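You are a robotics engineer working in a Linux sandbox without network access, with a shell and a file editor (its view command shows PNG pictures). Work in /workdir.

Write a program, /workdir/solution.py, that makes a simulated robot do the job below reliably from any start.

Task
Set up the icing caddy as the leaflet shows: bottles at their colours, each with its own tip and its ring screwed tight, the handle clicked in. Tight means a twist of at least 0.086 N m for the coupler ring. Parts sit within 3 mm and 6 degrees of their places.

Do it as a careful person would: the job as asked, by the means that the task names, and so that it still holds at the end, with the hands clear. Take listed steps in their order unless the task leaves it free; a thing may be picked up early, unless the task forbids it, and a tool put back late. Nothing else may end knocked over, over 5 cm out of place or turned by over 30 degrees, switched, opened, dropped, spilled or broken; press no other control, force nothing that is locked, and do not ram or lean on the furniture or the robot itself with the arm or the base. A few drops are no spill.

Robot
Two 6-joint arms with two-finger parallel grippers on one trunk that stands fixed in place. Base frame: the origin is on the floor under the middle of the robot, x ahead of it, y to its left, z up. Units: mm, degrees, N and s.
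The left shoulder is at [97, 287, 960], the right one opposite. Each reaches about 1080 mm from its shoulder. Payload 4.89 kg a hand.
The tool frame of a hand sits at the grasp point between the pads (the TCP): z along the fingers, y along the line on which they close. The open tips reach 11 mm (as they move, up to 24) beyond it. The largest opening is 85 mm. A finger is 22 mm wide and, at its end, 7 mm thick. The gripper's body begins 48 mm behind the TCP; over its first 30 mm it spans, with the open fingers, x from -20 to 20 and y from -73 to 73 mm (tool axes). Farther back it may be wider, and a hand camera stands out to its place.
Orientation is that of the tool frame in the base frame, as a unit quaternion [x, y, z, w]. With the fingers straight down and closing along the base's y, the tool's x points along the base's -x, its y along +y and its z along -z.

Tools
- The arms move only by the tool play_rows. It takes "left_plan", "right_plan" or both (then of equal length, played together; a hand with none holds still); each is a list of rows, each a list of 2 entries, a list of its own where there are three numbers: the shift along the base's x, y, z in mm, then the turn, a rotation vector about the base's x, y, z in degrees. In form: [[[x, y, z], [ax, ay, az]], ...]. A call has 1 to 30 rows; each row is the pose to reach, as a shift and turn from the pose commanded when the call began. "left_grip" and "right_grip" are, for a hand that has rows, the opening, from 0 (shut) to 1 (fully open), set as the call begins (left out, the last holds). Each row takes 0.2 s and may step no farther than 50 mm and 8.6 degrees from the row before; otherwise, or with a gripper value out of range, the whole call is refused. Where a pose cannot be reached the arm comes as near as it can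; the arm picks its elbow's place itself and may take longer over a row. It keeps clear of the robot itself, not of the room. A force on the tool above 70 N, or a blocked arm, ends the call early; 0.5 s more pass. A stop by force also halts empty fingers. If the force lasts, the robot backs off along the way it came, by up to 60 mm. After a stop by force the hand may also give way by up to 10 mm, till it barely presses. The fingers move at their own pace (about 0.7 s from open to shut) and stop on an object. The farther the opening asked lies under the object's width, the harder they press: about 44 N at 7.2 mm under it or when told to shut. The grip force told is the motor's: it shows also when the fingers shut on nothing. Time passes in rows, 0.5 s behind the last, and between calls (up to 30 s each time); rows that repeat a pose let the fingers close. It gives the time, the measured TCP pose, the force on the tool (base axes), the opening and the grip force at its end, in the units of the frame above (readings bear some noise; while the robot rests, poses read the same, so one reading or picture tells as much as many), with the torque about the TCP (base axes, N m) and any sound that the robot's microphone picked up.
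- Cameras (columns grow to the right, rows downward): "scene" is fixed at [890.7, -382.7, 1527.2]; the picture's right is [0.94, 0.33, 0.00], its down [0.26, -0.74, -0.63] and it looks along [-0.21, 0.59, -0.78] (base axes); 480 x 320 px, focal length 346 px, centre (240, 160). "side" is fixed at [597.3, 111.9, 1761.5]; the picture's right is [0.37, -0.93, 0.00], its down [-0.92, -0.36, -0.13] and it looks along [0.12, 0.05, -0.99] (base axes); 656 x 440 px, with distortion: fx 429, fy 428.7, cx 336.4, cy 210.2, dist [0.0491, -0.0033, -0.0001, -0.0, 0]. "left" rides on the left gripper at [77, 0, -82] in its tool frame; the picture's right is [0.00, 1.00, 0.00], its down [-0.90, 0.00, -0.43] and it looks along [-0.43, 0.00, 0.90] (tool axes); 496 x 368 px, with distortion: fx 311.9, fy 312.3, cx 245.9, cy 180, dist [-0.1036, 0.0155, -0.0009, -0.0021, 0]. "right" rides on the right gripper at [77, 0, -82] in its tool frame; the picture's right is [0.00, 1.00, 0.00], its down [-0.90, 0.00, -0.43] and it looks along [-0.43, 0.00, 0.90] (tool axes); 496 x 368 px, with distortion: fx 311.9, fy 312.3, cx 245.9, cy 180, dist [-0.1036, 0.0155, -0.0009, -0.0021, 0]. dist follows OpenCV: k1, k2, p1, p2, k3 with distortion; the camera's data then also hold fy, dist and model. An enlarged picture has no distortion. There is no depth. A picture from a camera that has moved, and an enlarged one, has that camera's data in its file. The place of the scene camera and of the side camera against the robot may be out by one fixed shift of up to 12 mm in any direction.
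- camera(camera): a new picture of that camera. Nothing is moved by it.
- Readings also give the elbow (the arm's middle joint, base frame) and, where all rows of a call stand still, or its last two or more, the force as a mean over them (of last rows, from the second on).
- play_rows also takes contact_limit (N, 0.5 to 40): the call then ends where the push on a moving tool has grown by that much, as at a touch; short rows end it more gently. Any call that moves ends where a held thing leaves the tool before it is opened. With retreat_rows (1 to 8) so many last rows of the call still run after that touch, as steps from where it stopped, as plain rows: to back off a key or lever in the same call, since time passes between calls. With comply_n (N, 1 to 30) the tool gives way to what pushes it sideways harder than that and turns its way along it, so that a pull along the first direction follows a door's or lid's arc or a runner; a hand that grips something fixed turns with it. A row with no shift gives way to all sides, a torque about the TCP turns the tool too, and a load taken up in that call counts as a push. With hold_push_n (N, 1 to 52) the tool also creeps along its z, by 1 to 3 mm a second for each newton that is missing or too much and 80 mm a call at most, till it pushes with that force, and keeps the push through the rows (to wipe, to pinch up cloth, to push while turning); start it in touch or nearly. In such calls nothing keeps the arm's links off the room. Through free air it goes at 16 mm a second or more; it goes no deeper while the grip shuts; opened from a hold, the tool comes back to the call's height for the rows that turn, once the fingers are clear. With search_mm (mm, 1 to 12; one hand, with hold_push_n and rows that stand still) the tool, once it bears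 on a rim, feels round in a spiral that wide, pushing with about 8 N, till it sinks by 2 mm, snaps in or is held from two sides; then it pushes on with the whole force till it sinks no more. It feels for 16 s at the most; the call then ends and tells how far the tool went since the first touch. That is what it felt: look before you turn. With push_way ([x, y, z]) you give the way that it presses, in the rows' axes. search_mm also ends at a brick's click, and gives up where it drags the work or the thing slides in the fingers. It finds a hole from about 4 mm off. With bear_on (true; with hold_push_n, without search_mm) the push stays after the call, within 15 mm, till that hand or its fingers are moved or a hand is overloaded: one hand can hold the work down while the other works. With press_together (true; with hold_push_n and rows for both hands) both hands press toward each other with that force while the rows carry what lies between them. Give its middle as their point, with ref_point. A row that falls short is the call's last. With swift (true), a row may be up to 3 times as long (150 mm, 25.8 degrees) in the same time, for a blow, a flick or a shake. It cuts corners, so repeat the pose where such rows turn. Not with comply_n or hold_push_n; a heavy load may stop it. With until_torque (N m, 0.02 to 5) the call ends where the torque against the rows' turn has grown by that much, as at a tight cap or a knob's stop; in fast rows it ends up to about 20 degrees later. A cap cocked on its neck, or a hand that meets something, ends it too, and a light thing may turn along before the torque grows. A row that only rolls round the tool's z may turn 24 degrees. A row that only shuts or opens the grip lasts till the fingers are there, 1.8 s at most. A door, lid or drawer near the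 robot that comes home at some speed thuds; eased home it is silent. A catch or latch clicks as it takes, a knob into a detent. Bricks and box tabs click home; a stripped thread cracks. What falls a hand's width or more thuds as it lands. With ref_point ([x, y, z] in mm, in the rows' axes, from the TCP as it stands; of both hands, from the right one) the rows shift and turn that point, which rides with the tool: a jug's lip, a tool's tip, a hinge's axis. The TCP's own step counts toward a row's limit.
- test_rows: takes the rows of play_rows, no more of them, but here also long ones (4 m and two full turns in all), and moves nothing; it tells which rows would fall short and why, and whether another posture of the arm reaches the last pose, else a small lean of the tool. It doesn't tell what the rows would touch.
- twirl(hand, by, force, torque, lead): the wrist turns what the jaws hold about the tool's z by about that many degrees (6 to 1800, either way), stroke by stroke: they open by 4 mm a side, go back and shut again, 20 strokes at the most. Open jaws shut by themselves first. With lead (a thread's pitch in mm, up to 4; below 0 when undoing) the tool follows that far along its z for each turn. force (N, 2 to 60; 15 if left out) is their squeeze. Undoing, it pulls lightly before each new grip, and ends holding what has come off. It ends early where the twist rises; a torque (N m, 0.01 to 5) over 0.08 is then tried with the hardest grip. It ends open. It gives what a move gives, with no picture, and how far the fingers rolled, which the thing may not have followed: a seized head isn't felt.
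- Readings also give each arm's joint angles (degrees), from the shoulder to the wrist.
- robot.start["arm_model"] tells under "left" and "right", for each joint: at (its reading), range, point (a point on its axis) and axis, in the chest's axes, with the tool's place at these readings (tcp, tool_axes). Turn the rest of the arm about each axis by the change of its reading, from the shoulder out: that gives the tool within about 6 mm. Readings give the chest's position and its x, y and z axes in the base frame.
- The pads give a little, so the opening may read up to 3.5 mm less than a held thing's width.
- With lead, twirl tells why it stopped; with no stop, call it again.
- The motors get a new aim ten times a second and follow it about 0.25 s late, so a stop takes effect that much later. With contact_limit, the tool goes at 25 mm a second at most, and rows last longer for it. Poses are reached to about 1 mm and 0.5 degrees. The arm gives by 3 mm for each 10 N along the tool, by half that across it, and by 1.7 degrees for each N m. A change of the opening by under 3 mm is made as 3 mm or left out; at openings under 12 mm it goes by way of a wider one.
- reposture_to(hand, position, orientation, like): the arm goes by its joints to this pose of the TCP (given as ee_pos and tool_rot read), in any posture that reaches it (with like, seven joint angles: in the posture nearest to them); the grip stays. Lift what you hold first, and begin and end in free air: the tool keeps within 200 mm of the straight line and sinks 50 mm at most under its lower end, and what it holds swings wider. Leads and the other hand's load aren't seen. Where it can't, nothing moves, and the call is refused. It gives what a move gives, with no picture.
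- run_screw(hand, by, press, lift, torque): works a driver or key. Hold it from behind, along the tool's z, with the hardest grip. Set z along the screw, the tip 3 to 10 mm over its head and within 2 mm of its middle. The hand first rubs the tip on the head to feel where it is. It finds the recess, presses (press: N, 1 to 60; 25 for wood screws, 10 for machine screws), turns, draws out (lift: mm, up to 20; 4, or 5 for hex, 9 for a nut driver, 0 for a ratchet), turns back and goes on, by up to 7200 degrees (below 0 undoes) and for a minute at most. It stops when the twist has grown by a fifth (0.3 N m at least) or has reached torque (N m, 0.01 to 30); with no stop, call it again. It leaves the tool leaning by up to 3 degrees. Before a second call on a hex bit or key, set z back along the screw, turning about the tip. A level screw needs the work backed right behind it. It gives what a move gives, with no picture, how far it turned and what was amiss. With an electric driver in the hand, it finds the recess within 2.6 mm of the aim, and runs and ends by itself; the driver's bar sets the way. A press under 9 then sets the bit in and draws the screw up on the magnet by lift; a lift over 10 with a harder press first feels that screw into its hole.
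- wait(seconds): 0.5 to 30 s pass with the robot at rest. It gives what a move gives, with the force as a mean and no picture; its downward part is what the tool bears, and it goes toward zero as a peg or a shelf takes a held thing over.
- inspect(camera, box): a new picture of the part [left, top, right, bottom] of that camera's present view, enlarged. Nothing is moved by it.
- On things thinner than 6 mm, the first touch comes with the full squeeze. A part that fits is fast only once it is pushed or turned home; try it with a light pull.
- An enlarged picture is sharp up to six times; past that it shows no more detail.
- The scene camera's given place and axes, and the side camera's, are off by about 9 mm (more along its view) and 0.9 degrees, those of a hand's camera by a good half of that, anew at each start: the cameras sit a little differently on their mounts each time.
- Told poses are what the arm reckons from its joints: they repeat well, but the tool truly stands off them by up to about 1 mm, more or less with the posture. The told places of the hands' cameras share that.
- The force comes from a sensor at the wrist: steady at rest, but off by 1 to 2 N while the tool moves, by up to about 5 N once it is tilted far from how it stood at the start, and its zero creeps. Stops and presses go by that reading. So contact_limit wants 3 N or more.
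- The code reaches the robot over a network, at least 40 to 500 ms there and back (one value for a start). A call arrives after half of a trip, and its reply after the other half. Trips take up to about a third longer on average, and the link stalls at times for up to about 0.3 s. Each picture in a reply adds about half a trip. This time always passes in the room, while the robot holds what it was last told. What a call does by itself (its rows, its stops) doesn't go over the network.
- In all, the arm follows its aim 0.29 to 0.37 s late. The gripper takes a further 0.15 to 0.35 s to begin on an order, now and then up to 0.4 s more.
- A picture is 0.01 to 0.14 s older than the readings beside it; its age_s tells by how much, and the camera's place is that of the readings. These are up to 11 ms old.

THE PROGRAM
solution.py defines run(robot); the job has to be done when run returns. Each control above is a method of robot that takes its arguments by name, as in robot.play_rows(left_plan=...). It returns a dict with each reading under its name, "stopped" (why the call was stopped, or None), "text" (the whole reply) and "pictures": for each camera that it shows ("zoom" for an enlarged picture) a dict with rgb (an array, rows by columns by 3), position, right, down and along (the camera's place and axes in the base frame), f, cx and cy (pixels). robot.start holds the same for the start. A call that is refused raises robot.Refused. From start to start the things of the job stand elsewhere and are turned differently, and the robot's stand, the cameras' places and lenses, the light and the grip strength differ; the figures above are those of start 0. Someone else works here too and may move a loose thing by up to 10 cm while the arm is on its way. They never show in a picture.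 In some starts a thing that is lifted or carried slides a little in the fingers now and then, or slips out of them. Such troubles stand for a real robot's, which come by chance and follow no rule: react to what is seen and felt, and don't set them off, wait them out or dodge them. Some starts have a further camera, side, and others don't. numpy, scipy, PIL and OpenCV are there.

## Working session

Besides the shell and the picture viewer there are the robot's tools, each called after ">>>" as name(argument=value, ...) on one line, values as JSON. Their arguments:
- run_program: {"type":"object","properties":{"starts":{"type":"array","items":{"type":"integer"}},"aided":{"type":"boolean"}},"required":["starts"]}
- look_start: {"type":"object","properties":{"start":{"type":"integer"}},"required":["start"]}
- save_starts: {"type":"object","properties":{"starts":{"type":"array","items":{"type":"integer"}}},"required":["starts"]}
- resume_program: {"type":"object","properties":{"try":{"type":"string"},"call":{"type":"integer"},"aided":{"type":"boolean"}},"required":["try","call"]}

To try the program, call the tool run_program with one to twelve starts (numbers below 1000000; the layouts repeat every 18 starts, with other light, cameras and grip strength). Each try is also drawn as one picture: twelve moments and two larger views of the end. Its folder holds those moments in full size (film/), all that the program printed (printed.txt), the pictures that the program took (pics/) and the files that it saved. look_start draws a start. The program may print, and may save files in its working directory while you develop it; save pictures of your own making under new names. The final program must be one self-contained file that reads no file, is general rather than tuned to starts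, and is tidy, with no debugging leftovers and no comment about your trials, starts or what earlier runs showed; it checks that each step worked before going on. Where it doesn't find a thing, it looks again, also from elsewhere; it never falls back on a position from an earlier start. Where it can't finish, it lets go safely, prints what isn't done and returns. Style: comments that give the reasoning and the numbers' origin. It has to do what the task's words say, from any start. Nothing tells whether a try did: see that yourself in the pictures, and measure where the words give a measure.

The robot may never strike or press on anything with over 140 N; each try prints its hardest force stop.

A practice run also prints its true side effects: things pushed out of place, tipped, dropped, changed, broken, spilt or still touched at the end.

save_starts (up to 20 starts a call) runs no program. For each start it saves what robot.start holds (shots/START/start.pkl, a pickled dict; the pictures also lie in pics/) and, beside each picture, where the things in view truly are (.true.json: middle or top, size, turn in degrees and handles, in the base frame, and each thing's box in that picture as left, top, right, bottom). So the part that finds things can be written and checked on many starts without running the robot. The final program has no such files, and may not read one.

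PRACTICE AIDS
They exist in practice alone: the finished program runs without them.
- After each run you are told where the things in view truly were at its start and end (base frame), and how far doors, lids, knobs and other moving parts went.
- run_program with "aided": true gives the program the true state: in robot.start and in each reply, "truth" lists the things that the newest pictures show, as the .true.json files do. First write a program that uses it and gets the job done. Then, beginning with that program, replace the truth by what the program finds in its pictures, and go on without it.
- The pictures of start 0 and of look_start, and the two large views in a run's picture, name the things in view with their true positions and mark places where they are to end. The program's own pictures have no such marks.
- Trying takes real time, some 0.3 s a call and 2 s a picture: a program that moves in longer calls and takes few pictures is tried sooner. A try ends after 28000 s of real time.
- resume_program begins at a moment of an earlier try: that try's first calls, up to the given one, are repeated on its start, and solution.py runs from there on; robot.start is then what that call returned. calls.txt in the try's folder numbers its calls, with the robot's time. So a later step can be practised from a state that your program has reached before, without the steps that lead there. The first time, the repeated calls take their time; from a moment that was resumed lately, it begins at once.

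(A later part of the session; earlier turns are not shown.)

```bash
cd /workdir && cat src/p5_plan.py
```

```text
# ---------------------------------------------------------------------------------------------
# Planning: ways to hold a part, and routes that touch nothing
# ---------------------------------------------------------------------------------------------

HOVER = 65.0  # the hand comes straight down from this height; there the part is in mid-picture


def looking(yaw, lean):
    """The hand turned to the left by `yaw`, its fingers leaning away from the camera by `lean`."""
    return turn(Z, yaw) @ turn(Y, -lean) @ DOWN


def aimed_at(point, yaw, lean, distance):
    """The tool's pose that shows the point 8 degrees above mid-picture, clear of the fingers."""
    sight = NOMINAL_MOUNT @ turn(X, 8) @ shift(0, 0, distance)
    return shift(point) @ looking(yaw, lean) @ shift(-sight[:3, 3])


class Grasp:
    """The tool's pose in a part's frame, the part's width there and the opening to come with.

    Costs only rank the choices: 1 is about as bad as a lean of 20 degrees.
    """

    def __init__(self, pose, width, opening, cost):
        self.pose, self.width, self.opening, self.cost = pose, width, opening, cost


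def pinches(width, floor, openings, leans, pose=np.eye(4), cost=0):
    """Grasps across a standing part's axis, with the pads' lowest corner `floor` mm up the part."""
    return [Grasp(pose @ shift(0, 0, floor + 11 * abs(np.sin(np.radians(lean)))) @ turn(Y, lean) @ DOWN
                  @ shift(0, 0, -finger_reach(width)), width, opening, cost + (lean / 20) ** 2 + 2 * k)
            for lean in sorted({sign * lean for lean in leans for sign in (-1, 1)})
            for k, opening in enumerate(openings)]


def lying_pinches(shape, z, width, opening, leans, skews=(0,), cost=6):
    """Grasps on a fallen part, through its axis at z and down to 1 mm over the bench."""
    point, grasps = carry(LYING[shape], z * Z), []
    for lean, skew, camera_side in itertools.product(leans, skews, (0, 180)):
        depth = min((point[2] - 1 - 11 * abs(np.sin(np.radians(lean)))) / np.cos(np.radians(lean)), 10)
        tool = (shift(point) @ turn(Z, skew) @ turn(Y, lean) @ DOWN @ turn(Z, camera_side)
                @ shift(0, 0, depth - finger_reach(width)))
        grasps.append(Grasp(inverse(LYING[shape]) @ tool, width, opening,
                            cost + (lean / 30) ** 2 + (wrap(skew, 90) / 12) ** 2))
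    return grasps


def bottle_grasps():
    """By the body, above the 28 mm that go into the pocket; failing that, by the round neck."""
    by_neck = [grasp for yaw in range(0, 90, 15)
               for grasp in pinches(NECK_WIDTH, 67, (40,), (12, 20, 30), turn(Z, yaw), cost=12)]
    return (pinches(BODY_WIDTH, 36, (60, 50), (0, 6, 12, 20, 30, 40, 50)) + by_neck
            + lying_pinches(BOTTLE, 32, BODY_WIDTH, 58, range(-45, 46, 15)))


def ring_grasps():
    """A ring that lies upside down is turned over in two quarter turns, by way of its edge."""
    return (pinches(RING_WIDTH, 2.5, (52, 42), (0, 6, 12, 20, 30, 40, 50))
            + pinches(RING_WIDTH, 2.5, (48,), (0, 25, 40, 50), inverse(RING_FLIPPED))
            + lying_pinches(RING, 8.5, RING_WIDTH, 48, (-25, 0, 25)))


def tip_grasps(shape):
    """A tip is held below its waist, since the cone above would squeeze out of the pads.

    With the flange at the pads' very edge, the hand can stand a fallen tip up; else only move it.
    """
    return (pinches(TIP_WIDTH, 3, (32, 26), (0, 6, 12, 20, 30, 40, 50))
            + lying_pinches(shape, 9, 21, 30, (16, 20, 24), cost=7)
            + lying_pinches(shape, 6, 21, 30, range(-48, 13, 12))
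            + lying_pinches(shape, 6, 21, 42, range(-48, 49, 12), (-30, -15, 15, 30), cost=8)
            + lying_pinches(shape, TIP_HEIGHT / 2, TIP_HEIGHT, 48, (-24, -12, 0, 12, 24), (90,), cost=12))


def handle_grasps():
    """The wooden grip in the middle of the pads, the hand rolled round it and leaning along it.

    Only with some roll and a lean of 15 degrees or more does the camera see a leg's end.
    """
    return [Grasp(shift(0, 0, GRIP_Z) @ turn(X, roll) @ turn(Y, lean) @ DOWN @ shift(0, 0, -5), 21.6, 50,
                  (roll / 20) ** 2 + ((lean - 22) / 5) ** 2 + 8 * (roll == 0))
            for roll in range(-40, 41, 8) for lean in (-20, -10, 0, 8, 15, 22, 30)]


def loose_pinches(shape, waists, chords=()):
    """Grasps of last resort, for a part that fell against something.

    It is taken across its axis at one of the `waists` (z, width), or by the two ends (y, z) of one of
    the `chords` through it. Rubber pads hold a chord that is 15 degrees off their line. They come from
    any side and use any part of their ends, as long as the fingers clear the rest of the part.
    """
    lines = [(((-width / 2, z), (width / 2, z)), 0) for z, width in waists]
    grasps = []
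    for chord, skew in lines + list(itertools.product(chords, (-15, 0, 15))):
        ends = np.c_[np.zeros(2), chord]
        _, dy, dz = ends[1] - ends[0]
        between_ends = shift(ends.mean(0)) @ turn(X, np.degrees(np.arctan2(dz, dy)) + skew)
        width = np.hypot(dy, dz) * np.cos(np.radians(skew))
        balls, reach = hand_balls(width), finger_reach(width)
        for lean, aside, depth in itertools.product(range(0, 360, 18), (-8, -4, 0, 4, 8), (3, 8)):
            pose = between_ends @ turn(Y, lean) @ DOWN @ shift(aside, 0, depth - reach)
            x, _, z = carry(inverse(pose), ends).T
            if (abs(x).max() < 9.5 and z.max() < reach - 2
                    and np.all(shape.distance(carry(pose, balls[:, :3])) > balls[:, 3] - 1.5)):
                grasps.append(Grasp(pose, width, width + 10, 40 + abs(x).max() - depth / 2 + abs(dz) / 10))
    return grasps


# For each shape: its usual grasps, those of last resort, and a turn about its z that leaves it the same.
GRASPS = {
    BOTTLE: (bottle_grasps(),
             loose_pinches(BOTTLE, [(z, BODY_WIDTH) for z in (6, 30, 54)] + [(76, NECK_WIDTH)]), 90),
    RING: (ring_grasps(),
           loose_pinches(RING, [(3, RING_WIDTH), (12, RING_WIDTH)], [((15, 0), (15, 17))]), 15),
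    HANDLE: (handle_grasps(), [], 180),
    **{TIPS[name]: (tip_grasps(TIPS[name]),
                    loose_pinches(TIPS[name], [(0.5, 22), (8, TIP_WIDTH)],
                                  [((y, 0), (nose, TIP_HEIGHT)) for y in (-11, nose)]), 15)
       for name, nose in NOSES.items()}}
STROKE, STROKE_OPENING = 90.0, 43.0  # a ring is screwed on in quarter turns, opened by 4.5 mm a side


class Transfer:
    """One pick and place: the tool takes the thing at `tool` and leaves it in the pose `goal`."""

    def __init__(self, cost, arm, thing, grasp, tool, goal):
        self.cost, self.arm, self.thing = cost, arm, thing
        self.grasp, self.tool, self.goal = grasp, tool, goal
        self.origin = None  # where the thing was as the fingers shut
        self.weight = None  # the wrist's upward force with the thing hanging free


class Room:
    """What the arms have to keep clear of."""

    def __init__(self):
        self.things = {}
        self.clutter = None
        self.level = None  # the bench's height
        # A shelf stands on the left, so nothing of the arm may go farther that way than this.
        self.wall = 540.0  # till the bench is known: as far as the parked arm reaches

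    def others(self, *names):
        return [thing for name, thing in self.things.items() if name not in names]

    def clearances(self, arm, tools, opening, ignore=(), load=None):
        """For each obstacle and tool pose, the gap left by arm, hand and load; the bench is first."""
        balls = hand_balls(opening)
        if load is not None:
            points = carry(load.pose, load.shape.edges(1000 * X)[0][::3])
            balls = np.vstack([balls, np.c_[points, np.zeros(len(points))]])
        centres = balls[:, :3] @ tools[:, :3, :3].transpose(0, 2, 1) + tools[:, None, :3, 3]
        centres, radii = np.hstack([centres, Posture(arm, tools).balls]), np.r_[balls[:, 3], Posture.RADII]
        gaps = [(centres[..., 2] - radii).min(1) - self.level, self.wall - (centres[..., 1] + radii).max(1)]
        for thing in self.others(*ignore):  # gaps of over 25 mm needn't be known exactly
            size = np.linalg.norm(thing.shape.box.half)
            near = np.linalg.norm(centres - thing.middle, axis=-1) - radii < size + 25
            gap = np.full(near.shape, 25.0)
            gap[near] = thing.distance(centres[near]) - np.broadcast_to(radii, near.shape)[near]
            gaps.append(gap.min(1))
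        return np.array(gaps + [(solid.distance(centres) - radii).min(1)
                                for solid in (self.clutter, arm.other_hand)])

    def pose_costs(self, arm, tools, openings, ignore, heights):
        """What speaks against each tool pose and the way straight up from it; inf if it won't do.

        The cost rises steeply over the last 20 mm of the arm's reach, where it follows its aim less
        well, and as a gap falls under 4 mm, which is about twice the error of a place. A pose within
        some 30 mm and 25 degrees of a barred one is a last resort.
        """
        cost = np.zeros(len(tools))
        for pose in arm.barred:
            cost += 100 * np.exp(-(((tools - pose) / (0.6, 0.6, 0.6, 30)) ** 2).sum((1, 2)))
        for height in (0, max(heights)):
            posture = Posture(arm, shift(0, 0, height) @ tools)
            cost += np.where(posture.sound & (posture.span < LONGEST_SPAN), 0, np.inf)
        cost += np.exp((np.minimum(posture.span, LONGEST_SPAN) - 805) / 8) + (posture.spin / 110) ** 2
        tightest = None
        for height, opening in itertools.product(heights, openings):
            fine = np.isfinite(cost)
            if not fine.any():
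                return cost
            gaps = self.clearances(arm, shift(0, 0, height) @ tools[fine], opening, ignore)
            if tightest is None:
                tightest = np.full((len(gaps), len(tools)), np.inf)
            tightest[:, fine] = np.minimum(tightest[:, fine], gaps)
            cost[tightest.min(0) < 0.3] = np.inf
        return cost + 8 * np.exp(-np.maximum(tightest[1:], 0) / 4).sum(0)

    def holds(self, arm, thing, grasps, leaving=False):
        """For each grasp, the least cost of using it on the thing, and the tool's pose for that.

        When `leaving` the thing, the fingers open only as far as it takes to let go.
        """
        variants = np.array(headings(np.eye(4), GRASPS[thing.shape][2]))
        tools = thing.pose @ variants[None] @ np.array([grasp.pose for grasp in grasps])[:, None]
        # The hand comes from above, and closes on a level line unless the thing is the handle.
        slope = abs(tools[..., 2, 1]) * (thing.shape is not HANDLE)
        sensible = (tools[..., 2, 2] < 0.1) & (slope < max(0.1, slope.min() + 0.05))
        costs = np.full(sensible.shape, np.inf)
        spans = [(grasp.width, release_opening(grasp) if leaving else grasp.opening) for grasp in grasps]
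        for openings in set(spans):
            chosen = sensible & np.array([span == openings for span in spans])[:, None]
            if chosen.any():
                costs[chosen] = self.pose_costs(arm, tools[chosen], openings, [thing.name],
                                                (0, 15, 38, HOVER))
        best = costs.argmin(1)
        return costs.min(1), tools[np.arange(len(best)), best]

    def plans(self, arm, thing, goals):
        """The arm's best way to bring the thing in one hold to each goal pose that allows one."""
        for grasps in filter(None, GRASPS[thing.shape][:2]):
            taking, takes = self.holds(arm, thing, grasps)
            usable = np.isfinite(taking)
            if usable.any():
                break
        grasps, taking, takes = list(itertools.compress(grasps, usable)), taking[usable], takes[usable]
        transfers = []
        for goal in goals if grasps else []:
            putting, puts = self.holds(arm, thing.at(goal), grasps, leaving=True)
            costs = taking + putting + [grasp.cost for grasp in grasps]
            k = costs.argmin()
            if np.isfinite(costs[k]):
                transfers.append(Transfer(costs[k], arm, thing, grasps[k], takes[k],
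                                          puts[k] @ inverse(grasps[k].pose)))
        return transfers

    def mid_stroke(self, arm, ring, ignore):
        """The tool's pose on the ring from which it can turn half a stroke and more either way."""
        grasps = pinches(RING_WIDTH, 2.5, (STROKE_OPENING,), (0, 3, 6, 10, 14, 18, 24))
        axis = ring.pose[:3, 3]
        tools = np.array([shift(axis) @ pose for grasp in grasps for pose in headings(grasp.pose, 15)])
        costs = np.repeat([4 * grasp.cost for grasp in grasps], len(tools) // len(grasps))
        costs += np.mean([self.pose_costs(arm, turn(Z, angle, axis) @ tools, (STROKE_OPENING,), ignore,
                                          (RING_HOME - RING_STARTS, HOVER))
                          for angle in np.linspace(STROKE / 2, -STROKE / 2 - 15, 6)], 0)
        if np.isinf(costs.min()):
            raise Setback(f"the hand has no room to turn the {ring.name}")
        return tools[costs.argmin()]

    def tucked_in(self, arm, tools):
        """The poses, drawn in where they would overstretch the arm or bring it to the wall."""
        tools = np.array(tools)
        for _ in range(6):
            posture = Posture(arm, tools)
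            tools[:, :3, 3] -= np.maximum(posture.span - LONGEST_SPAN, 0)[:, None] * posture.out
            tools[:, 1, 3] -= np.maximum((posture.balls[..., 1] + Posture.RADII).max(1) - self.wall, 0)
        return tools

    def route(self, arm, goal, opening):
        """Poses to the goal: up, across and down, and no higher than is needed.

        An empty hand goes over everything that stands loose, as that may have been moved.
        """
        ends = np.array([arm.pose, goal])
        twist = safe_twist(arm, goal)
        gaps = self.clearances(arm, ends, opening, load=arm.load)
        wanted = np.minimum(gaps.min(1, keepdims=True) - 1, 24 if arm.load else 15)  # a load may sag
        wanted[1] = min(wanted[1], -1)  # the wall has its margin in it already
        short = np.linalg.norm((goal - arm.pose)[:3, 3]) < 60
        best = (-np.inf, None)
        heights = (0, 60, 110, 160, 220, 300)[0 if short or arm.load else 2:]
        for pair in sorted(itertools.product(heights, heights), key=sum):
            a, b = (shift(0, 0, max(height - gap, 0)) @ end for end, height, gap in zip(ends, pair, gaps[0]))
            poses = between(arm.pose, a, 15) + between(a, b, 15, twist) + between(b, goal, 15)
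            poses = self.tucked_in(arm, poses)
            spare = (self.clearances(arm, poses, opening, load=arm.load) - wanted).min()
            if np.all(abs(Posture(arm, poses).spin) < SPIN_LIMIT + 5) and spare > best[0]:
                best = (spare, poses)
            if best[0] >= 0:
                break
        if best[0] < -10:
            raise Setback(f"the {arm.side} arm has no clear way")
        return thinned(best[1])

    def viewpoints(self, arm, thing, count):
        """Tool poses for close views of the thing, from directions well apart."""
        tools = np.array([aimed_at(thing.middle, yaw, lean, distance) for yaw in range(0, 360, 20)
                          for lean in (0, 15, 30) for distance in (210, 270, 340)])
        eyes = (tools @ arm.eye.mount)[:, :3, 3]
        cost = self.pose_costs(arm, tools, (OPEN,), (), (0, -15))
        cost += np.linalg.norm(eyes - thing.middle, axis=1) / 50
        corners = thing.middle + 0.7 * (carry(thing.pose, thing.shape.bounds) - thing.middle)
        for k in np.flatnonzero(np.isfinite(cost)):
            cost[k] += 8 * hidden(corners, eyes[k], self.others(thing.name)).mean()
        chosen = []
        while len(chosen) < count and np.isfinite(cost).any():
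            k = cost.argmin()
            chosen.append(tools[k])
            cost += 8 * np.exp(-(angle_between(eyes - thing.middle, eyes[k] - thing.middle) / 28) ** 2)
        return chosen


def safe_twist(arm, goal):
    """The turn about the vertical from here to the goal that doesn't pass the last joint's stop."""
    posture = Posture(arm, np.array([arm.pose, goal]))
    _, _, z, w = Rotation.from_matrix((goal @ inverse(arm.pose))[:3, :3]).as_quat()
    twist = 2 * np.degrees(np.arctan2(z, w))
    by_joints = np.degrees(np.diff(posture.pan)[0]) - np.diff(posture.spin)[0]
    return by_joints + wrap(twist - by_joints)


def release_opening(grasp):
    """5.5 mm a side frees the part and still fits between its neighbours."""
    return min(grasp.opening, grasp.width + 11)


def thinned(poses):
    """Only as many of the closely spaced poses as the rows' limits need."""
    kept = [poses[0]]
    for pose, following in zip(poses[1:], poses[2:]):
        if (np.linalg.norm((following - kept[-1])[:3, 3]) > 35
                or np.linalg.norm(rotation_vector(following @ inverse(kept[-1]))) > 5.9):
            kept.append(pose)
    return kept + [poses[-1]]
```

```bash
cd /workdir && cat t_rest.py && cat t_506.py && cat t_reg.py && cat src/z_dev.py
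```

```text
from t_506 import *
from multiprocessing import Pool
S=[state(),state506()]
def sample(k):
    rng=np.random.default_rng(k); job,b,ov,_=S[k%2]
    what=WHAT[k//2%len(WHAT)]; name,stance=what
    shape=SHAPE_OF(name); st={'lying':LYING[shape],'up':np.eye(4),'flip':RING_FLIPPED}[stance]
    saved=dict(b.things); b.things.pop('gold tip',None); b.things.pop(name,None)
    if 'bottle' in name:
        for n in ('black tip','silver tip'): b.things.pop(n)
    if name=='silver tip': pass
    try:
        for _ in range(2000):
            obs=b.things[rng.choice(['caddy','caddy','caddy','rack','rest','leaflet'])]
            pose=shift(rng.uniform(650,1000),rng.uniform(-120,560),b.level)@turn(Z,rng.uniform(0,360))@st
            pts=carry(pose,shape.edges(1000*X)[0]); g=obs.distance(pts).min()
            if not 0<g<25: continue
            for _ in range(4):
                p=pts[obs.distance(pts).argmin()]; grad=np.array([obs.distance((p+.2*e)[None])[0]-obs.distance((p-.2*e)[None])[0] for e in (X,Y)]+[0])/.4
                if np.linalg.norm(grad)<.3: break
                pose=shift(-grad/np.linalg.norm(grad)**2*g)@pose; pts=carry(pose,shape.edges(1000*X)[0]); g=obs.distance(pts).min()
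            if abs(g)<.3 and min(o.distance(pts).min() for o in b.others())>-.3 and pts[:,1].max()<b.things['rest'].middle[1] and pts[:,0].max()<1010: break
        t=b.things[name]=Thing(name,shape,pose)
        ok=any(np.isfinite(b.holds(a,t,g)[0]).any() for a in (job.left,job.right) for g in GRASPS[shape][:2])
        if ok and FULL: ok=bool(job.detours_for(t,b.seat_of(name)) or job.ways_in(t,b.seat_of(name)))
        return name,stance,obs.name,ok,t.middle.round(),round(float(np.degrees(np.arctan2(*pose[1::-1,2])))),k
    finally: b.things=saved
WHAT=[('gold tip','lying'),('silver tip','lying'),('gold tip','up'),('pink ring','up'),('pink ring','flip'),('pink ring','lying'),('green bottle','up'),('green bottle','lying')]
FULL='full' in sys.argv
if __name__=='__main__':
    with Pool(4) as p: R=p.map(sample,range(int(sys.argv[1])))
    pickle.dump(R,open('data/rest.pkl','wb'))
    for w in WHAT:
        print(*w,'|',' '.join(f"{o} {sum(r[3] for r in R if r[:2]==w and r[2]==o)}/{sum(1 for r in R if r[:2]==w and r[2]==o)}" for o in ('caddy','rack','rest','leaflet')))
from t_433 import *
def state506():
    job=Job(FakeRobot(506)); b=job.bench; eye=job.left.eye; R='042_start506'
    W=load(R,[307,310,312,314,316,318,320,322,324],eye); C=load(R,[340,342],eye)
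    b.calibrate(W[:7])
    cad=calibrate_on_thing(Thing('caddy',CADDY,shift(887,300,740)@turn(Z,90)),W,W)
    b.level=cad.pose[2,3]; b.things={'caddy':cad}; ov=Overview(W,*SEARCH_AREA)
    for n in FURNISHINGS[1:]: b.find_furnishing(*kinds(n),ov)
    for n in BOTTLE_NAMES+['black tip','silver tip']:
        b.things[n]=Thing(n,SHAPE_OF(n),b.seat_of(n)); b.fitted.add(n)
    for n,p in zip(RING_NAMES,[(758,248),(754,170),(793,3)]): b.things[n]=Thing(n,RING,shift(*p,b.level))
    b.find_handle(W)
    b.ground=np.vstack([carry(t.pose,t.shape.bounds)[:,:2] for t in b.others('leaflet')]); b.wall=b.things['rest'].middle[1]+95
    b.map_clutter(ov)
    kind=kinds('gold tip')[0]
    e,t=settle(kind,[shift(903,152,b.level)@s for s in kind.stances],C,b.others(),span=14,tries=6)
    b.things['gold tip']=t
    return job,b,ov,t
if __name__=='__main__':
    job,b,ov,t=state506(); print(t.middle,t.pose[:3,3],t.pose[:3,2],b.level)
    for n in ('caddy','rack'): print(n,b.things[n].middle,b.things[n].pose[:3,0],b.things[n].shape.box.half,'gap',b.things[n].distance(carry(t.pose,t.shape.edges(1000*X)[0])).min())
    allthings=dict(b.things)
    for drop in (None,'caddy','rack','blue bottle'):
        b.things={k:v for k,v in allthings.items() if k!=drop}
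        for arm in (job.left,job.right):
            print('without',drop,arm.side,[int(np.isfinite(b.holds(arm,t,GRASPS[t.shape][k])[0]).sum()) for k in (0,1)])
import sys,glob,pickle,numpy as np,cv2,runpy
from multiprocessing import Pool
import dev
OLD=runpy.run_path('sol_038.py')
def pick():
    out={}
    for f in sorted(glob.glob('runs/02[0-9]*/dev.pkl')+glob.glob('runs/030*/dev.pkl')+glob.glob('runs/01[789]*/dev.pkl')):
        out[int(f.split('start')[1].split('/')[0])%18]=f.split('/')[1]
    return out
def costs(G,run):
    d=pickle.load(open(f'runs/{run}/dev.pkl','rb')); g=G if isinstance(G,dict) else vars(G)
    job=g['Job'](dev.FakeRobot(int(run.split('start')[1]))); b=job.bench; b.level=d['level']
    shape=lambda n: g['HANDLE'] if n=='handle' else g['kinds'](n)[0].shape
    T=max((v['things'] for v in d['views'] if v['t']<330 and v['load'] is None and all(v['things'][n][2,3]<745 for n in g['BOTTLE_NAMES'] if n in v['things'])),key=len)
    b.things={n:g['Thing'](n,shape(n),p) for n,p in T.items()}; b.wall=b.things['rest'].middle[1]+95; b.clutter=dev.NoClutter()
    out={}
    for n in g['SEATS']:
        if n not in b.things: out[n]=np.nan; goal=b.seat_of(n); b.things[n]=g['Thing'](n,shape(n),goal); continue
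        goal=b.seat_of(n); w=job.ways_in(b.things[n],goal); out[n]=w[0].cost if w else np.inf
        b.things[n]=b.things[n].at(w[0].goal if w else goal)
        if 'ring' in n:
            c=n.split()[0]; t=b.mid_stroke(job.left,b.things[n],[n,c+' bottle',g['TIP_OF'][c]+' tip']); out[n+' lean']=dev.angle_between(t[:3,2],-dev.Z)
    return out
def one(a):
    s,run=a; o,n=costs(OLD,run),costs(dev,run)
    return s,run,{k:(round(o[k],1),round(n[k],1)) for k in o if not np.isclose(o[k],n[k],atol=0.5,equal_nan=True)},sum(np.isnan(v) for v in o.values())
with Pool(4) as p:
    for r in p.map(one,sorted(pick().items())): print(*r)


# ======================================= DEV ONLY =======================================
import time as _time, pickle as _pickle
np.set_printoptions(precision=1, suppress=True, linewidth=200)
_S = dict(n=0, t=0.0, views=[], truth=None, calls=0)
def heading(v): return np.degrees(np.arctan2(v[1], v[0]))
def _pose(p):
    return f"{p[:3,3]} tilt {angle_between(p[:3,2],Z):.1f} hd {heading(p[:3,0]):.1f}"
_print = print
class _Stuck(BaseException): pass
_LOG = open('log.txt', 'w')
def print(*a):
    import sys, traceback
    if sys.exception() is not None and not isinstance(sys.exception(), Setback): _print(traceback.format_exc()[-900:]); _log(traceback.format_exc())
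    _S['same'] = _S.get('same', 0) + 1 if a == _S.get('said') and 'forced' not in a[0] else 0; _S['said'] = a
    if _S['same'] >= 2: _print(*a, 'STUCK'); _log('STUCK', *a); raise _Stuck
    _print(f"[{_S['t']:.0f}]", *a); _print(f"[{_S['t']:.0f}] >>>", *a, file=_LOG, flush=True)
def _log(*a): _print(f"[{_S['t']:.0f}]", *a, file=_LOG, flush=True)
def _draw(view, things, others, tag):
    if view.eye.grey is None: return
    im = np.clip(view.rgb / view.eye.grey * 95, 0, 255).astype(np.uint8)[:, :, ::-1].copy()
    for t in things:
        p, n = seen_edges(t, view, [o for o in others if o.name != t.name])
        for u in view.project(p): cv2.circle(im, tuple((u * 8).astype(int)), 6, (0, 0, 255), -1, cv2.LINE_AA, 3)
    _S['n'] += 1
    cv2.putText(im, f"{_S['n']} t{_S['t']:.0f} {tag}", (3, 14), 0, 0.5, (0, 255, 255), 1)
    cv2.imwrite(f"d{_S['n']:03d}.jpg", im)
def _wrap(owner, name, before=None, after=None):
    old = owner[name] if isinstance(owner, dict) else getattr(owner, name)
    def new(*a, **k):
        if before: before(*a, **k)
        r = old(*a, **k)
        if after: after(r, *a, **k)
        return r
    if isinstance(owner, dict): owner[name] = new
    else: setattr(owner, name, new)
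def _read(r, arm, reply):
    _S['t'] = reply['time_s']
    extra = [l[:150] for l in reply['text'].split('\n') if l and not l.startswith(('time_s', 'left_', 'right_', 'chest', 'left joints allow', 'right joints allow', 'stopped in row', 'stops so far'))]
    st = reply['stopped']
    if (st or extra) and reply['time_s'] > 0:
        _log('   ', arm.side[0], arm.pose[:3, 3], 'F', arm.force, 'Tz', arm.torque[2], 'w', arm.opening, 'g', arm.squeeze, '|', 'touch' if st and 'as much as was asked' in st else (st or '')[:110], extra or '')
_wrap(Arm, 'read', after=_read)
def _pic(v, arm, *a, **k):
    _S['last'] = v
    if len(_S['views']) < 400: _S['views'].append(dict(t=_S['t'], side=arm.side, pic={k: x for k, x in v.picture.items()}, tool=v.tool, opening=v.opening, load=None if arm.load is None else (arm.load.name, arm.load.pose), truth=_S['truth'], things={n: t.pose for n, t in _S['job'].bench.things.items()}))
_wrap(Arm, 'picture', after=_pic)
_wrap(Job, '__init__', after=lambda r, job, robot: _S.update(job=job))
def _surveyed(r, b):
    _log('survey', b.surveys, 'level', round(b.level, 1), 'wall', round(b.wall), 'mount', (b.left.eye.mount - NOMINAL_MOUNT)[:3, 3], 'cpu', round(_time.process_time()))
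    _log('     ', '; '.join(f"{n} {t.middle.round()}" + (f" tilt {t.tilt:.0f}" if t.tilt > 5 and n != 'leaflet' else '') for n, t in b.things.items() if n not in b.fitted))
_wrap(Bench, 'survey', after=_surveyed)
_wrap(globals(), 'find', after=lambda r, kind, *a, **k: _S.setdefault('finds', []).append(f"{kind.name}:" + '/'.join(f'{s:.2f}' for s, _ in r[:3])))
_wrap(Bench, 'find_parts', after=lambda r, *a: _log('     ', ' '.join(_S.pop('finds', []))))
def _agree(r, thing, views, others):
    if len(views) == 2:
        c = max(colour_agreement(k.skin, thing, views, others) for k in kinds(thing.name))
        _log('  close', thing.name, thing.middle, 'tilt', round(thing.tilt), f'edges {match(thing, views, others):.2f} colour {c:.2f}', 'MISTAKEN' if r else '')
        for v in views[:1 if 'ring' in thing.name else 2]: _draw(v, [thing], others, 'close ' + thing.name)
    elif r: _log('  MISTAKEN', thing.name)
_wrap(globals(), 'mistaken', after=_agree)
_old_refit = Bench.refit
def _refit(b, arm, name, *a, **k):
    old = b.things[name]
    try:
        return _old_refit(b, arm, name, *a, **k)
    finally:
        new = b.things.get(name, old); o = b.hiding(arm, name)
        _log('  refit', name, 'd', new.middle - old.middle, 'turn', rotation_vector(new.pose @ inverse(old.pose)), f"m {match(new, [_S['last']], o):.2f}", f"#{_S['n']+1}")
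        _draw(_S['last'], [new], o, 'refit ' + name)
Bench.refit = _refit
def _truth_of(thing):
    if not _S['truth']: return None
    key = {'handle': 'caddy handle', 'caddy': 'icing caddy'}.get(thing.name) or ('ring' if 'ring' in thing.name else thing.name.replace(' ', ' icing '))
    c = [t for t in _S['truth'] if key in t['name']]
    return min(c, key=lambda t: np.linalg.norm(t['centre'] - thing.middle)) if c else None
_old_ml = Job.measure_load
def _ml(job, arm):
    expected = arm.load
    _old_ml(job, arm)
    if expected.shape is HANDLE: _S['views'][-1]['tag'] = 'end'
    r, new = arm.load, arm.held; t = _truth_of(new)
    tr = '' if t is None else f"TRUE d {carry(inverse(arm.pose), t['centre']) - r.middle} tilt {t['tilt']} (believed {new.tilt:.0f})"
    _log('  in hand', r.name, 'd', r.middle - expected.middle, 'turn', rotation_vector(r.pose @ inverse(expected.pose)), f"m {match(expected.at(arm.pose @ expected.pose), [_S['last']]):.2f}->{match(new, [_S['last']]):.2f}", 'w', arm.opening, 'g', arm.squeeze, f"#{_S['n']+1}", tr)
    _draw(_S['last'], [new], [], 'load ' + r.name)
Job.measure_load = _ml
_wrap(Bench, 'check_fitted', before=lambda b, name, views: _S.setdefault('finds', []).append(f"<{name} {match(b.things[name], views, b.others(name)):.2f}>"), after=lambda r, b, name, views: name in b.fitted or _log('UNFITTED', name))
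class _Robot:
    def __init__(s, r): s.r = r; s.start = r.start; s.Refused = r.Refused
    def __getattr__(s, n):
        def call(**k):
            o = getattr(s.r, n)(**k)
            if o.get('truth') and o.get('pictures'): _S['truth'] = o['truth']
            return o
        return call
_wrap(Job, 'take', before=lambda job, t: _log('TAKE', t.thing.name, t.arm.side, f'cost {t.cost:.1f} open {t.grasp.opening} lean {angle_between(t.tool[:3,2],-Z):.0f} yaw {wrap(heading(t.tool[:3,0])-180):.0f} -> lean {angle_between((t.goal@t.grasp.pose)[:3,2],-Z):.0f} yaw {wrap(heading((t.goal@t.grasp.pose)[:3,0])-180):.0f}', t.goal[:3, 3]))
_wrap(Job, 'lower', after=lambda r, job, arm, *a: _log(f'  lowered {r:.1f}'))
_wrap(Job, 'screw', before=lambda job, name: _log('SCREW', name))
_DROP = {}#DROP
def _drop(r, job, t):
    name, arm = t.thing.name, t.arm
    rng = _S.setdefault('rng', np.random.default_rng(int(job.left.lens['rgb'].sum()) % 99991))
    if name in _S.setdefault('dropped', set()) or rng.random() >= _DROP.get(name.split()[-1], 0): return
    _S['dropped'].add(name)
    route = job.bench.route(arm, shift(0, 0, HOVER) @ t.goal @ inverse(arm.load.pose), arm.opening)
    way = np.cumsum([np.linalg.norm((b - a)[:3, 3]) for a, b in zip([arm.pose, *route], route)])
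    if 'late' in _DROP and t.goal[2, 3] > job.bench.level + 5:
        back = rng.uniform(-50, _DROP['late'])
        k = min(int(np.searchsorted(way, way[-1] - back)), len(route) - 1)
        if back < 0: route = route + [shift(0, 0, back * (0.5 if 'bottle' in name else 1) * (0.3 if 'ring' in name else 1)) @ route[-1]] * 2; k = len(route) - 1
    else: k = min(int(np.searchsorted(way, rng.uniform(0, _DROP.get('way', 200)))), len(route) - 1)
    if k: arm.go(route[:k])
    arm.load = None
    _log('FORCED DROP', name, arm.pose[:3, 3])
    arm.play(route[k:k + 1], arm.opening + 12); arm.grip(arm.opening + 3)
    raise Setback('forced drop')
_wrap(Job, 'take', after=_drop)
def _skew(job, arm, size):
    rng = _S.setdefault('rng', np.random.default_rng(int(job.left.lens['rgb'].sum()) % 99991))
    a = rng.uniform(-1, 1, 4) * (8, 4, 3, 3) * size; g = GRIP_Z * Z; ld = arm.load; _log('SKEW', a)
    arm.load = ld.at(shift(a[2], 0, a[3]) @ turn(Y, a[1], carry(ld.pose, g)) @ ld.pose @ turn(X, a[0], g))
def _seat_test(job, arm, goal):
    _skew(job, arm, 1)
    goal = job.insert(arm, goal, 'caddy', *ENTRIES[HANDLE]); _log('IN CADDY')
    arm.go([shift(0, 0, 40) @ arm.pose], step=8)
    _skew(job, arm, 0.7)
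    _S['rounds'] = _S.get('rounds', 0) + 1
    if _S['rounds'] == 2:
        job.let_go(arm); job.bench.park(arm); raise _Stuck
    raise Setback('forced put-back')
if _DROP.get('only'):
    del STEPS[:3]
    Job.seat = _seat_test
elif _DROP.get('skew'): _wrap(Job, 'take', after=lambda r, job, t: t.thing.name == 'handle' and _skew(job, t.arm, _DROP['skew']))
def _plant(job, names):
    b = job.bench; rng = _S.setdefault('rng', np.random.default_rng(int(job.left.lens['rgb'].sum()) % 99991))
    if 'gold tip' not in names or _S.get('planted', 0) >= _DROP['bay'] or 'gold tip' not in b.things: return
    thing = b.things['gold tip']
    if np.linalg.norm(thing.middle[:2] - b.things['caddy'].middle[:2] - (130, -380)) < 110 and _S.get('planted'): return
    for _ in range(6):
        spot = np.r_[b.things['caddy'].middle[:2] + (rng.uniform(105, 160), rng.uniform(-425, -350)), b.level]
        ts = b.plans(job.right, thing, [shift(spot) @ s for s in headings(LYING[thing.shape], 45) + headings(np.eye(4), 90)])
        ts = [t for t in ts if t.cost < 60]
        if ts: break
    else: _log('NO PLANT'); return
    t = ts[rng.integers(len(ts))]; arm = t.arm
    _S['planted'] = _S.get('planted', 0) + 1
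    if not arm.eye.calibrated: b.calibrate_right()
    job.take(t)
    b.travel(arm, shift(0, 0, HOVER) @ t.goal @ inverse(arm.load.pose))
    if t.goal[2, 2] < 0.7: arm.go([shift(0, 0, 15) @ t.goal @ inverse(arm.load.pose)], step=12)
    arm.load = None; _log('PLANTED', spot); arm.grip(arm.opening + 12); arm.go([shift(0, 0, 50) @ arm.pose], step=12)
    raise Setback('forced drop')
if _DROP.get('bay'):
    del STEPS[2:]
    _wrap(Job, 'bring', before=_plant)
def _tumbled(r, kind, point, views, others):
    if not r: _log('  tumble', kind.name, point, 'nothing'); return
    s, t = apart(r)[0]; tr = _truth_of(t)
    _log('  tumble', kind.name, 'seed', point.round(), '->', t.middle, f'tilt {t.tilt:.0f} score {s:.2f}', f"#{_S['n']+1}", tr and f"TRUE {tr['centre']} {tr['tilt']}")
    for v in views[:2]: _draw(v, [t], others, 'tumble ' + kind.name)
_wrap(globals(), 'tumble', after=_tumbled)
_wrap(Bench, 'check_seat', after=lambda r, b, name, views: name in b.fitted and _log('ADOPTED', name))
def _lost(r, b):
    for n in SEATS:
        if n not in b.things:
            _S['lost'] = _S.get('lost', 0) + 1
            key = 'caddy handle' if n == 'handle' else 'ring' if 'ring' in n else n.replace(' ', ' icing ')
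            _log('LOST', n, [(t['centre'], t['tilt']) for t in _S['truth'] or [] if key in t['name']])
_wrap(Bench, 'survey', after=_lost)
_old_run = run
def run(robot):
    try:
        _old_run(_Robot(robot))
    except _Stuck:
        pass
    finally:
        j = _S['job']
        _log('end cpu', round(_time.process_time()))
        for v in _S['views']: v['pic']['rgb'] = cv2.imencode('.png', v['pic']['rgb'])[1]
        _pickle.dump(dict(views=_S['views'], eyes={a.side: (a.eye.mount, a.eye.grey) for a in (j.left, j.right)}, level=j.bench.level), open('dev.pkl', 'wb'))
```

```bash
cd /workdir && cat src/p6_bench.py
```

```text
# ---------------------------------------------------------------------------------------------
# Looking over the bench
# ---------------------------------------------------------------------------------------------

SEARCH_AREA = (550, -420), (1250, 700)  # what the arms can work on, ahead of the trunk
# Overlapping wide views of that area (x, y, z, yaw, lean), from above the hands' starting height.
STATIONS = [(700, 330, 1080, 10, 0), (850, 340, 1050, 65, 5), (820, 300, 1040, 5, 5),
            (800, 130, 1040, -10, 5), (760, -30, 1030, -20, 10), (660, -30, 1070, -10, 0),
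            (680, 160, 1080, 0, 0)]
# Views from the right hand that differ enough for the room to blur away behind its fingers.
RIGHT_STATIONS = [(650, -100, 1060, 0, 0), (720, -100, 1060, 25, 0), (790, -100, 1060, 10, 0),
                  (700, -100, 1060, 50, 0), (640, -100, 1060, 35, 0)]
COLOURS = ("blue", "pink", "green")  # the outer pockets first, while there is room between them
# The leaflet's steps in order. Each names its parts, what they go on and where on that.
STEPS = [{f"{colour} bottle": ("caddy", shift(POCKET_X[colour], 0, POCKET_FLOOR)) for colour in COLOURS},
         {f"{TIP_OF[colour]} tip": (f"{colour} bottle", shift(0, 0, NECK_TOP)) for colour in COLOURS},
         {f"{colour} ring": (f"{colour} bottle", shift(0, 0, RING_STARTS)) for colour in COLOURS},
         {"handle": ("caddy", shift(0, 0, CADDY_TOP - LEG_DEPTH))}]
SEATS = {name: seat for step in STEPS for name, seat in step.items()}
FURNISHINGS = ("caddy", "leaflet", "rest", "rack")
BOTTLE_NAMES, RING_NAMES = ([f"{colour} {part}" for colour in POCKET_X] for part in ("bottle", "ring"))
TIP_NAMES = ["black tip", "gold tip", "silver tip"]
# A model that lies on the real thing scores 0.35 to 0.8. At the best wrong place of a whole search
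# it scores up to 0.27, and at one given place that is empty about 0.
FOUND, FOUND_ANY_WAY, PRESENT = 0.3, 0.35, 0.2


class Bench(Room):
    """The room as the hands' cameras show it."""

    def __init__(self, left, right):
        super().__init__()
        self.left, self.right = left, right
        self.fitted = set()  # the parts that sit in the caddy and move with it
        self.surveys = 0
        self.ground = None   # corners of an area that is known to be bench

    def rise(self, arm):
        """Straight up to about the hands' starting height, where nothing on the bench is in the way.

        A wrist that is between the shelf's boards has to come out sideways first.
        """
        (clear,) = self.tucked_in(arm, [arm.pose])
        if clear[1, 3] < arm.pose[1, 3] - 3:
            arm.go([clear], step=20)
        height = max(1030 - arm.pose[2, 3], 0)
        if height:
            arm.go(list(self.tucked_in(arm, between(arm.pose, shift(0, 0, height) @ arm.pose, 30))))

    def park(self, arm):
        if np.linalg.norm((PARKED[arm.side] - arm.pose)[:3, 3]) > 10:
            self.fly(arm, PARKED[arm.side])

    def fly(self, arm, goal):
        """An empty hand's move above everything, for when the bench isn't known."""
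        self.rise(arm)
        arm.go(thinned(self.tucked_in(arm, between(arm.pose, goal, 15, safe_twist(arm, goal)))), OPEN)

    def wide_views(self, arm, tools):
        views = []
        for tool in tools:
            self.fly(arm, tool)
            views.append(arm.picture())
        return views

    def calibrate(self, views):
        """Bare bench fills most of the pictures' upper half, so that half's median is its grey."""
        eye = views[0].eye
        eye.grey = np.median(np.vstack([view.rgb[20:200, 60:-60].reshape(-1, 3) for view in views]), 0)
        if calibrate_on_fingers(views) < 0.4:
            eye.mount, eye.calibrated = NOMINAL_MOUNT, False
            raise Setback("a hand's camera doesn't show its fingers clearly")

    def calibrate_right(self):
        """The right hand only sets parts down on the bench, and for that its fingers are gauge enough."""
        self.park(self.left)
        self.calibrate(self.wide_views(self.right, [shift(spot[:3]) @ looking(*spot[3:])
                                                    for spot in RIGHT_STATIONS]))

    def find_caddy(self, overview):
        """The first time, the bench's height is taken from where the views agree on the caddy."""
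        (kind,), level = kinds("caddy"), self.level
        if level is None:
            level = max(range(660, 841, 12), key=lambda z: max(
                [score for score, _ in overview.candidates(kind, z)], default=0))
        found = find(kind, overview.views, overview, level, [], True)
        if not found or found[0][0] < 0.12:
            raise Setback("the caddy isn't in sight")
        return fit(found[0][1], overview.views, SWIVEL + RISE, reach=8)

    def survey(self):
        """Finds everything anew; each survey looks from somewhat other places than the last."""
        arm, angle = self.left, 2.4 * self.surveys  # the golden angle never repeats
        aside = min(self.surveys, 1) * np.array([25 * np.cos(angle) - 15, 40 * np.sin(angle) - 20, 0])
        self.surveys += 1
        self.park(self.right)
        views = self.wide_views(arm, [shift(aside + spot[:3]) @ looking(*spot[3:]) for spot in STATIONS])
        if not arm.eye.calibrated:
            self.calibrate(views)
        caddy = self.find_caddy(Overview(views, *SEARCH_AREA))
        views += self.wide_views(arm, [aimed_at(caddy.middle, yaw, 0, 370) for yaw in (-75, 75)])
        if self.level is None:
            caddy = calibrate_on_thing(caddy, views, views)
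        self.things = {name: thing for name, thing in self.things.items()
                       if name in self.fitted or name in FURNISHINGS}
        self.move_caddy(caddy)
        if match(caddy, views, self.others("caddy")) < FOUND:
            raise Setback("the caddy isn't clearly seen")
        if self.level is None:
            self.level = caddy.pose[2, 3]
        overview = Overview(views, *SEARCH_AREA)
        for name in FURNISHINGS[1:]:
            self.find_furnishing(*kinds(name), overview)
        for name in SEATS:
            if name in self.fitted:
                self.check_fitted(name, views)
            elif self.clutter and name != "handle" and SEATS[name][0] in self.fitted | {"caddy"}:
                self.check_seat(name, views)
        self.find_parts(overview)

    def move_caddy(self, caddy):
        """The caddy stands loose; what sits in it goes along."""
        for name in self.fitted:
            self.things[name] = self.things[name].at(
                caddy.pose @ inverse(self.things["caddy"].pose) @ self.things[name].pose)
        self.things["caddy"] = caddy

    def unoccupied(self, overview, *names):
        """The cells that no known thing, but for the named ones, stands on."""
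        points = overview.points(self.level + 6)
        return np.all([thing.distance(points, 10) > (-1 if thing.shape is RACK else 5)
                       for thing in self.others(*names)], 0)

    def find_furnishing(self, kind, overview):
        """One that was seen before is sought near there, and taken to be there if it is hidden."""
        allowed = self.unoccupied(overview, kind.name)
        if kind.name in self.things:  # someone may have moved it by up to 100 mm
            allowed &= np.linalg.norm(overview.cells - self.things[kind.name].pose[:2, 3], axis=-1) < 130
        found = find(kind, overview.views, overview, self.level, self.others(kind.name), allowed)
        if found and found[0][0] > FOUND:
            self.things[kind.name] = found[0][1]
        elif kind.name not in self.things:
            raise Setback(f"the {kind.name} isn't in sight")

    def check_fitted(self, name, views):
        """A part that isn't seen in its place, even from near by, is sought like a loose one."""
        thing, others = self.things[name], self.others(name)
        if match(thing, views, others) < FOUND:
            views = self.close_views(self.left, thing, 3)
            thing = fit(thing, views, SLIDE + RISE, others)
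            if match(thing, views, others) > PRESENT:
                self.things[name] = thing
            else:
                self.fitted.remove(name)
                del self.things[name]

    def seat_of(self, name):
        base, seat = SEATS[name]
        return self.things[base].pose @ seat

    def check_seat(self, name, views):
        """A part that slipped may have dropped into its place, or askew onto it."""
        seated = Thing(name, kinds(name)[0].shape, self.seat_of(name))
        if match(seated, views, self.others()) > 0.18 and self.look_for(name, seated.middle):
            thing = self.things[name]
            if np.linalg.norm(thing.middle - seated.middle) < 3.5 and thing.tilt < 6:
                self.things[name] = seated.at(shift(thing.middle - seated.middle) @ seated.pose)
                self.fitted.add(name)

    def missing(self, names):
        return [name for name in names if name not in self.things]

    def find_parts(self, overview):
        """Large things first, since they hide the small ones and explain away their own edges."""
        views, small = overview.views, self.missing(RING_NAMES + TIP_NAMES)
        for name in self.missing(BOTTLE_NAMES + RING_NAMES):
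            allowed = self.unoccupied(overview)
            found = find(kinds(name)[0], views, overview, self.level, self.others(), allowed)
            if found and found[0][0] > FOUND:
                self.things[name] = found[0][1]
        if "handle" not in self.fitted:
            self.find_handle(views)
        if self.ground is None:
            self.ground = np.vstack([carry(thing.pose, thing.shape.bounds)[:, :2]
                                     for thing in self.others("leaflet")])
            # The handle's rest stands at the bench's left end; beyond that, a shelf is in the way.
            self.wall = self.things["rest"].middle[1] + 95
        self.map_clutter(overview)
        for name in self.missing(BOTTLE_NAMES):
            self.find_stray(name, overview)
            self.map_clutter(overview)
        doubtful = {name: self.find_small(name, overview) for name in small}
        for name in self.missing(small):
            self.find_stray(name, overview)
        for name in self.missing(small):  # a tip that mirrors the bench shows only part of its outline
            self.things.update({name: thing for score, thing in doubtful[name][:1]
                                if score > PRESENT and not taken(thing, self.others())})

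    def map_clutter(self, overview):
        """A leaflet is half its height at its middle, so from there on the clutter may be tall."""
        self.clutter = Clutter(overview.without(self.others()), self.level, self.things["leaflet"].middle[0])

    def find_handle(self, views):
        """The handle stands in the two holes of its rest."""
        handle = Thing("handle", HANDLE, self.things["rest"].pose @ shift(0, 0, REST_FLOOR))
        handle = fit(handle, views, SWIVEL, self.others())
        if match(handle, views, self.others()) > FOUND:
            self.things["handle"] = handle

    def beyond_ground(self, overview):
        """For each cell, how far it lies outside the area that is known to be bench."""
        inside = np.zeros(overview.cells.shape[:2], np.uint8)
        corners = ((self.ground - overview.low) / overview.CELL).astype(np.int32)
        cv2.fillConvexPoly(inside, cv2.convexHull(corners[:, ::-1].copy()), 1)
        return -depth_inside(inside > 0)

    def open_ground(self, overview, shape):
        """The cells where a part may have come to rest. A bottle not yet found passes for clutter."""
        return ((self.beyond_ground(overview) < 200) & (overview.cells[..., 1] < self.wall)
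                & ((self.clutter.inside < -12) | (shape is BOTTLE)))

    def find_small(self, name, overview):
        """A ring or tip is too small in the wide views to be sure of, so likely ones get a closer look.

        Returns the fits that weren't good enough to go by, best first.
        """
        self.things.pop(name, None)
        others, views, doubtful = self.others(), overview.views, []
        overview = overview.without(others)
        allowed = self.unoccupied(overview) & self.open_ground(overview, kinds(name)[0].shape)
        found = [entry for kind in kinds(name)
                 for entry in find(kind, views, overview, self.level, others, allowed, count=4)]
        for _, thing in apart(found)[:5]:
            self.things[name] = thing
            close = self.close_views(self.left, thing, 2, margin=22)
            del self.things[name]
            base = np.r_[thing.middle[:2], self.level]
            levels = (0, RACK_TOP) if self.things["rack"].distance(base[None])[0] < 12 else (0,)
            fits = []
            for kind in kinds(name):
                poses = [shift(base + level * Z) @ stance for level in levels for stance in kind.stances]
                edges, thing = settle(kind, poses, close, others, span=14, tries=6)
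                fits.append((edges * np.sqrt(colour_agreement(kind.skin, thing, close, others)), thing))
            score, thing = best_first(fits)[0]
            if not mistaken(thing, close, others):
                if score > FOUND:
                    self.things[name] = thing
                    break
                doubtful.append((score, thing))
        return best_first(doubtful)

    def stray_places(self, name, overview):
        """Places on or beside other things where the part's colour and unexplained edges show."""
        shape, others, colour = kinds(name)[0].shape, self.others(), name.split()[0]
        large = [thing for thing in others if thing.shape in (CADDY, RACK, REST, BOTTLE, HANDLE)]
        openings = Thing("openings", CADDY_OPENINGS, self.things["caddy"].pose)
        overview = overview.without([thing for thing in others if thing not in large], large + [openings])
        colours, width = {BOTTLE: ([colour], 54), RING: (["white", "busy"], 20)}.get(
            shape, ([colour, "busy"], 20))
        heights = self.level + np.arange(8, 125, 8)  # up to the top of a bottle in the caddy
        points = np.stack([overview.points(z) for z in heights], 2)
        gap = np.min([thing.distance(points) for thing in others], 0)
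        score = (overview.blobs(colours, width, heights) * self.open_ground(overview, shape)[..., None]
                 * (gap > 3) * (gap < shape.box.half.max() + 8))
        peaks = (score == ndimage.maximum_filter(score, (9, 9, 7))) & (score > 0.1)
        return list(points[peaks][np.argsort(-score[peaks])])

    def find_stray(self, name, overview):
        """A part that isn't on the bare bench may lie on, or lean against, something else."""
        kind, family = kinds(name)[0], next(step for step in STEPS if name in step)
        over_caddy = self.things["caddy"].distance(overview.points(self.level + 20)) < 15
        found = find(kind, overview.views, overview, self.level + CADDY_TOP, self.others(), over_caddy)
        on_caddy = [thing.middle for score, thing in found if score > FOUND]
        seats = [carry(self.seat_of(other), kind.shape.box.centre) for other in family
                 if other not in self.fitted and SEATS[other][0] in self.fitted]
        places = self.stray_places(name, overview)
        for point in on_caddy + places[:2] + seats + places[2:6]:
            if self.look_for(name, point):
                return

    def look_for(self, name, point):
        """Whether three close views show the part near the point, in whatever pose."""
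        kind, others = kinds(name)[0], self.others()
        self.things[name] = Thing(name, kind.shape, shift(point - kind.shape.box.centre))
        views = self.close_views(self.left, self.things[name], 3, margin=26)
        fits = best_first(tumble(kind, point, views, others))
        del self.things[name]
        if fits and fits[0][0] > FOUND_ANY_WAY and not mistaken(fits[0][1], views, others):
            self.things[name] = fits[0][1]
        return name in self.things

    def travel(self, arm, goal, opening=None):
        """One arm goes to the goal by a clear route, while the other is parked."""
        self.park(self.right if arm is self.left else self.left)
        arm.go(self.route(arm, goal, arm.opening if opening is None else opening), opening)

    def close_views(self, arm, thing, count, margin=12.0):
        views = []
        for tool in self.viewpoints(arm, thing, count):
            self.travel(arm, tool, OPEN)
            views.append(arm.picture(thing, margin))
        return views

    def hiding(self, arm, name):
        """All that may hide the named thing from the arm's camera."""
        return self.others(name) + ([arm.held] if arm.load else [])

    def in_sight(self, arm, name):
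        """Whether the camera has 300 mm of the thing's edges in view, enough to tell its pose."""
        thing, view = self.things[name], View(arm.lens, arm.pose, arm.opening, arm.eye)
        return len(seen_edges(thing, view, self.hiding(arm, name))[0]) * thing.shape.pitch > 300

    def refit(self, arm, name, ways=SWIVEL):
        """The named thing as an enlarged picture from here shows it, if it is still about there."""
        known, others = self.things[name], self.hiding(arm, name)
        views, offsets = [arm.picture(known)], lattice(*[np.arange(-6, 6.1, 1.5)] * 2, (0,))
        # Highlights and shadows make edges too, so each mm from the known place counts against a fit.
        scores = matches(known, views, others, offsets, slack=0.9) - 0.004 * np.linalg.norm(offsets, axis=1)
        reach = 2 + 0.02 * known.shape.box.half.max()
        fits = [fit(known.at(shift(offset) @ known.pose), views, ways, others, reach)
                for offset in (0 * X, offsets[scores.argmax()])]
        thing = max(fits, key=lambda thing: match(thing, views, others)
                    - 0.01 * np.linalg.norm(thing.middle - known.middle))
        if match(thing, views, others) < PRESENT:
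            raise Setback(f"the {name} isn't where it was")
        if name == "caddy":
            self.move_caddy(thing)
        self.things[name] = thing
        return thing

    def free_spots(self, count, near, pull):
        """Places on the bench with room round them; a mm from `near` counts as `pull` mm less room."""
        overview = Overview([], *SEARCH_AREA)
        points = overview.points(self.level + 10)
        room = np.min([thing.distance(points, 0) for thing in self.others() + [self.clutter]], 0)
        score = np.minimum(room, 90) - pull * np.linalg.norm(overview.cells - near[:2], axis=-1)
        score[(self.beyond_ground(overview) > -10) | (room < 35)] = -np.inf
        spots = []
        while len(spots) < count and np.isfinite(score).any():
            spot = overview.cells[np.unravel_index(score.argmax(), score.shape)]
            spots.append(np.r_[spot, self.level])
            score[np.linalg.norm(overview.cells - spot, axis=-1) < 70] = -np.inf
        return spots
```

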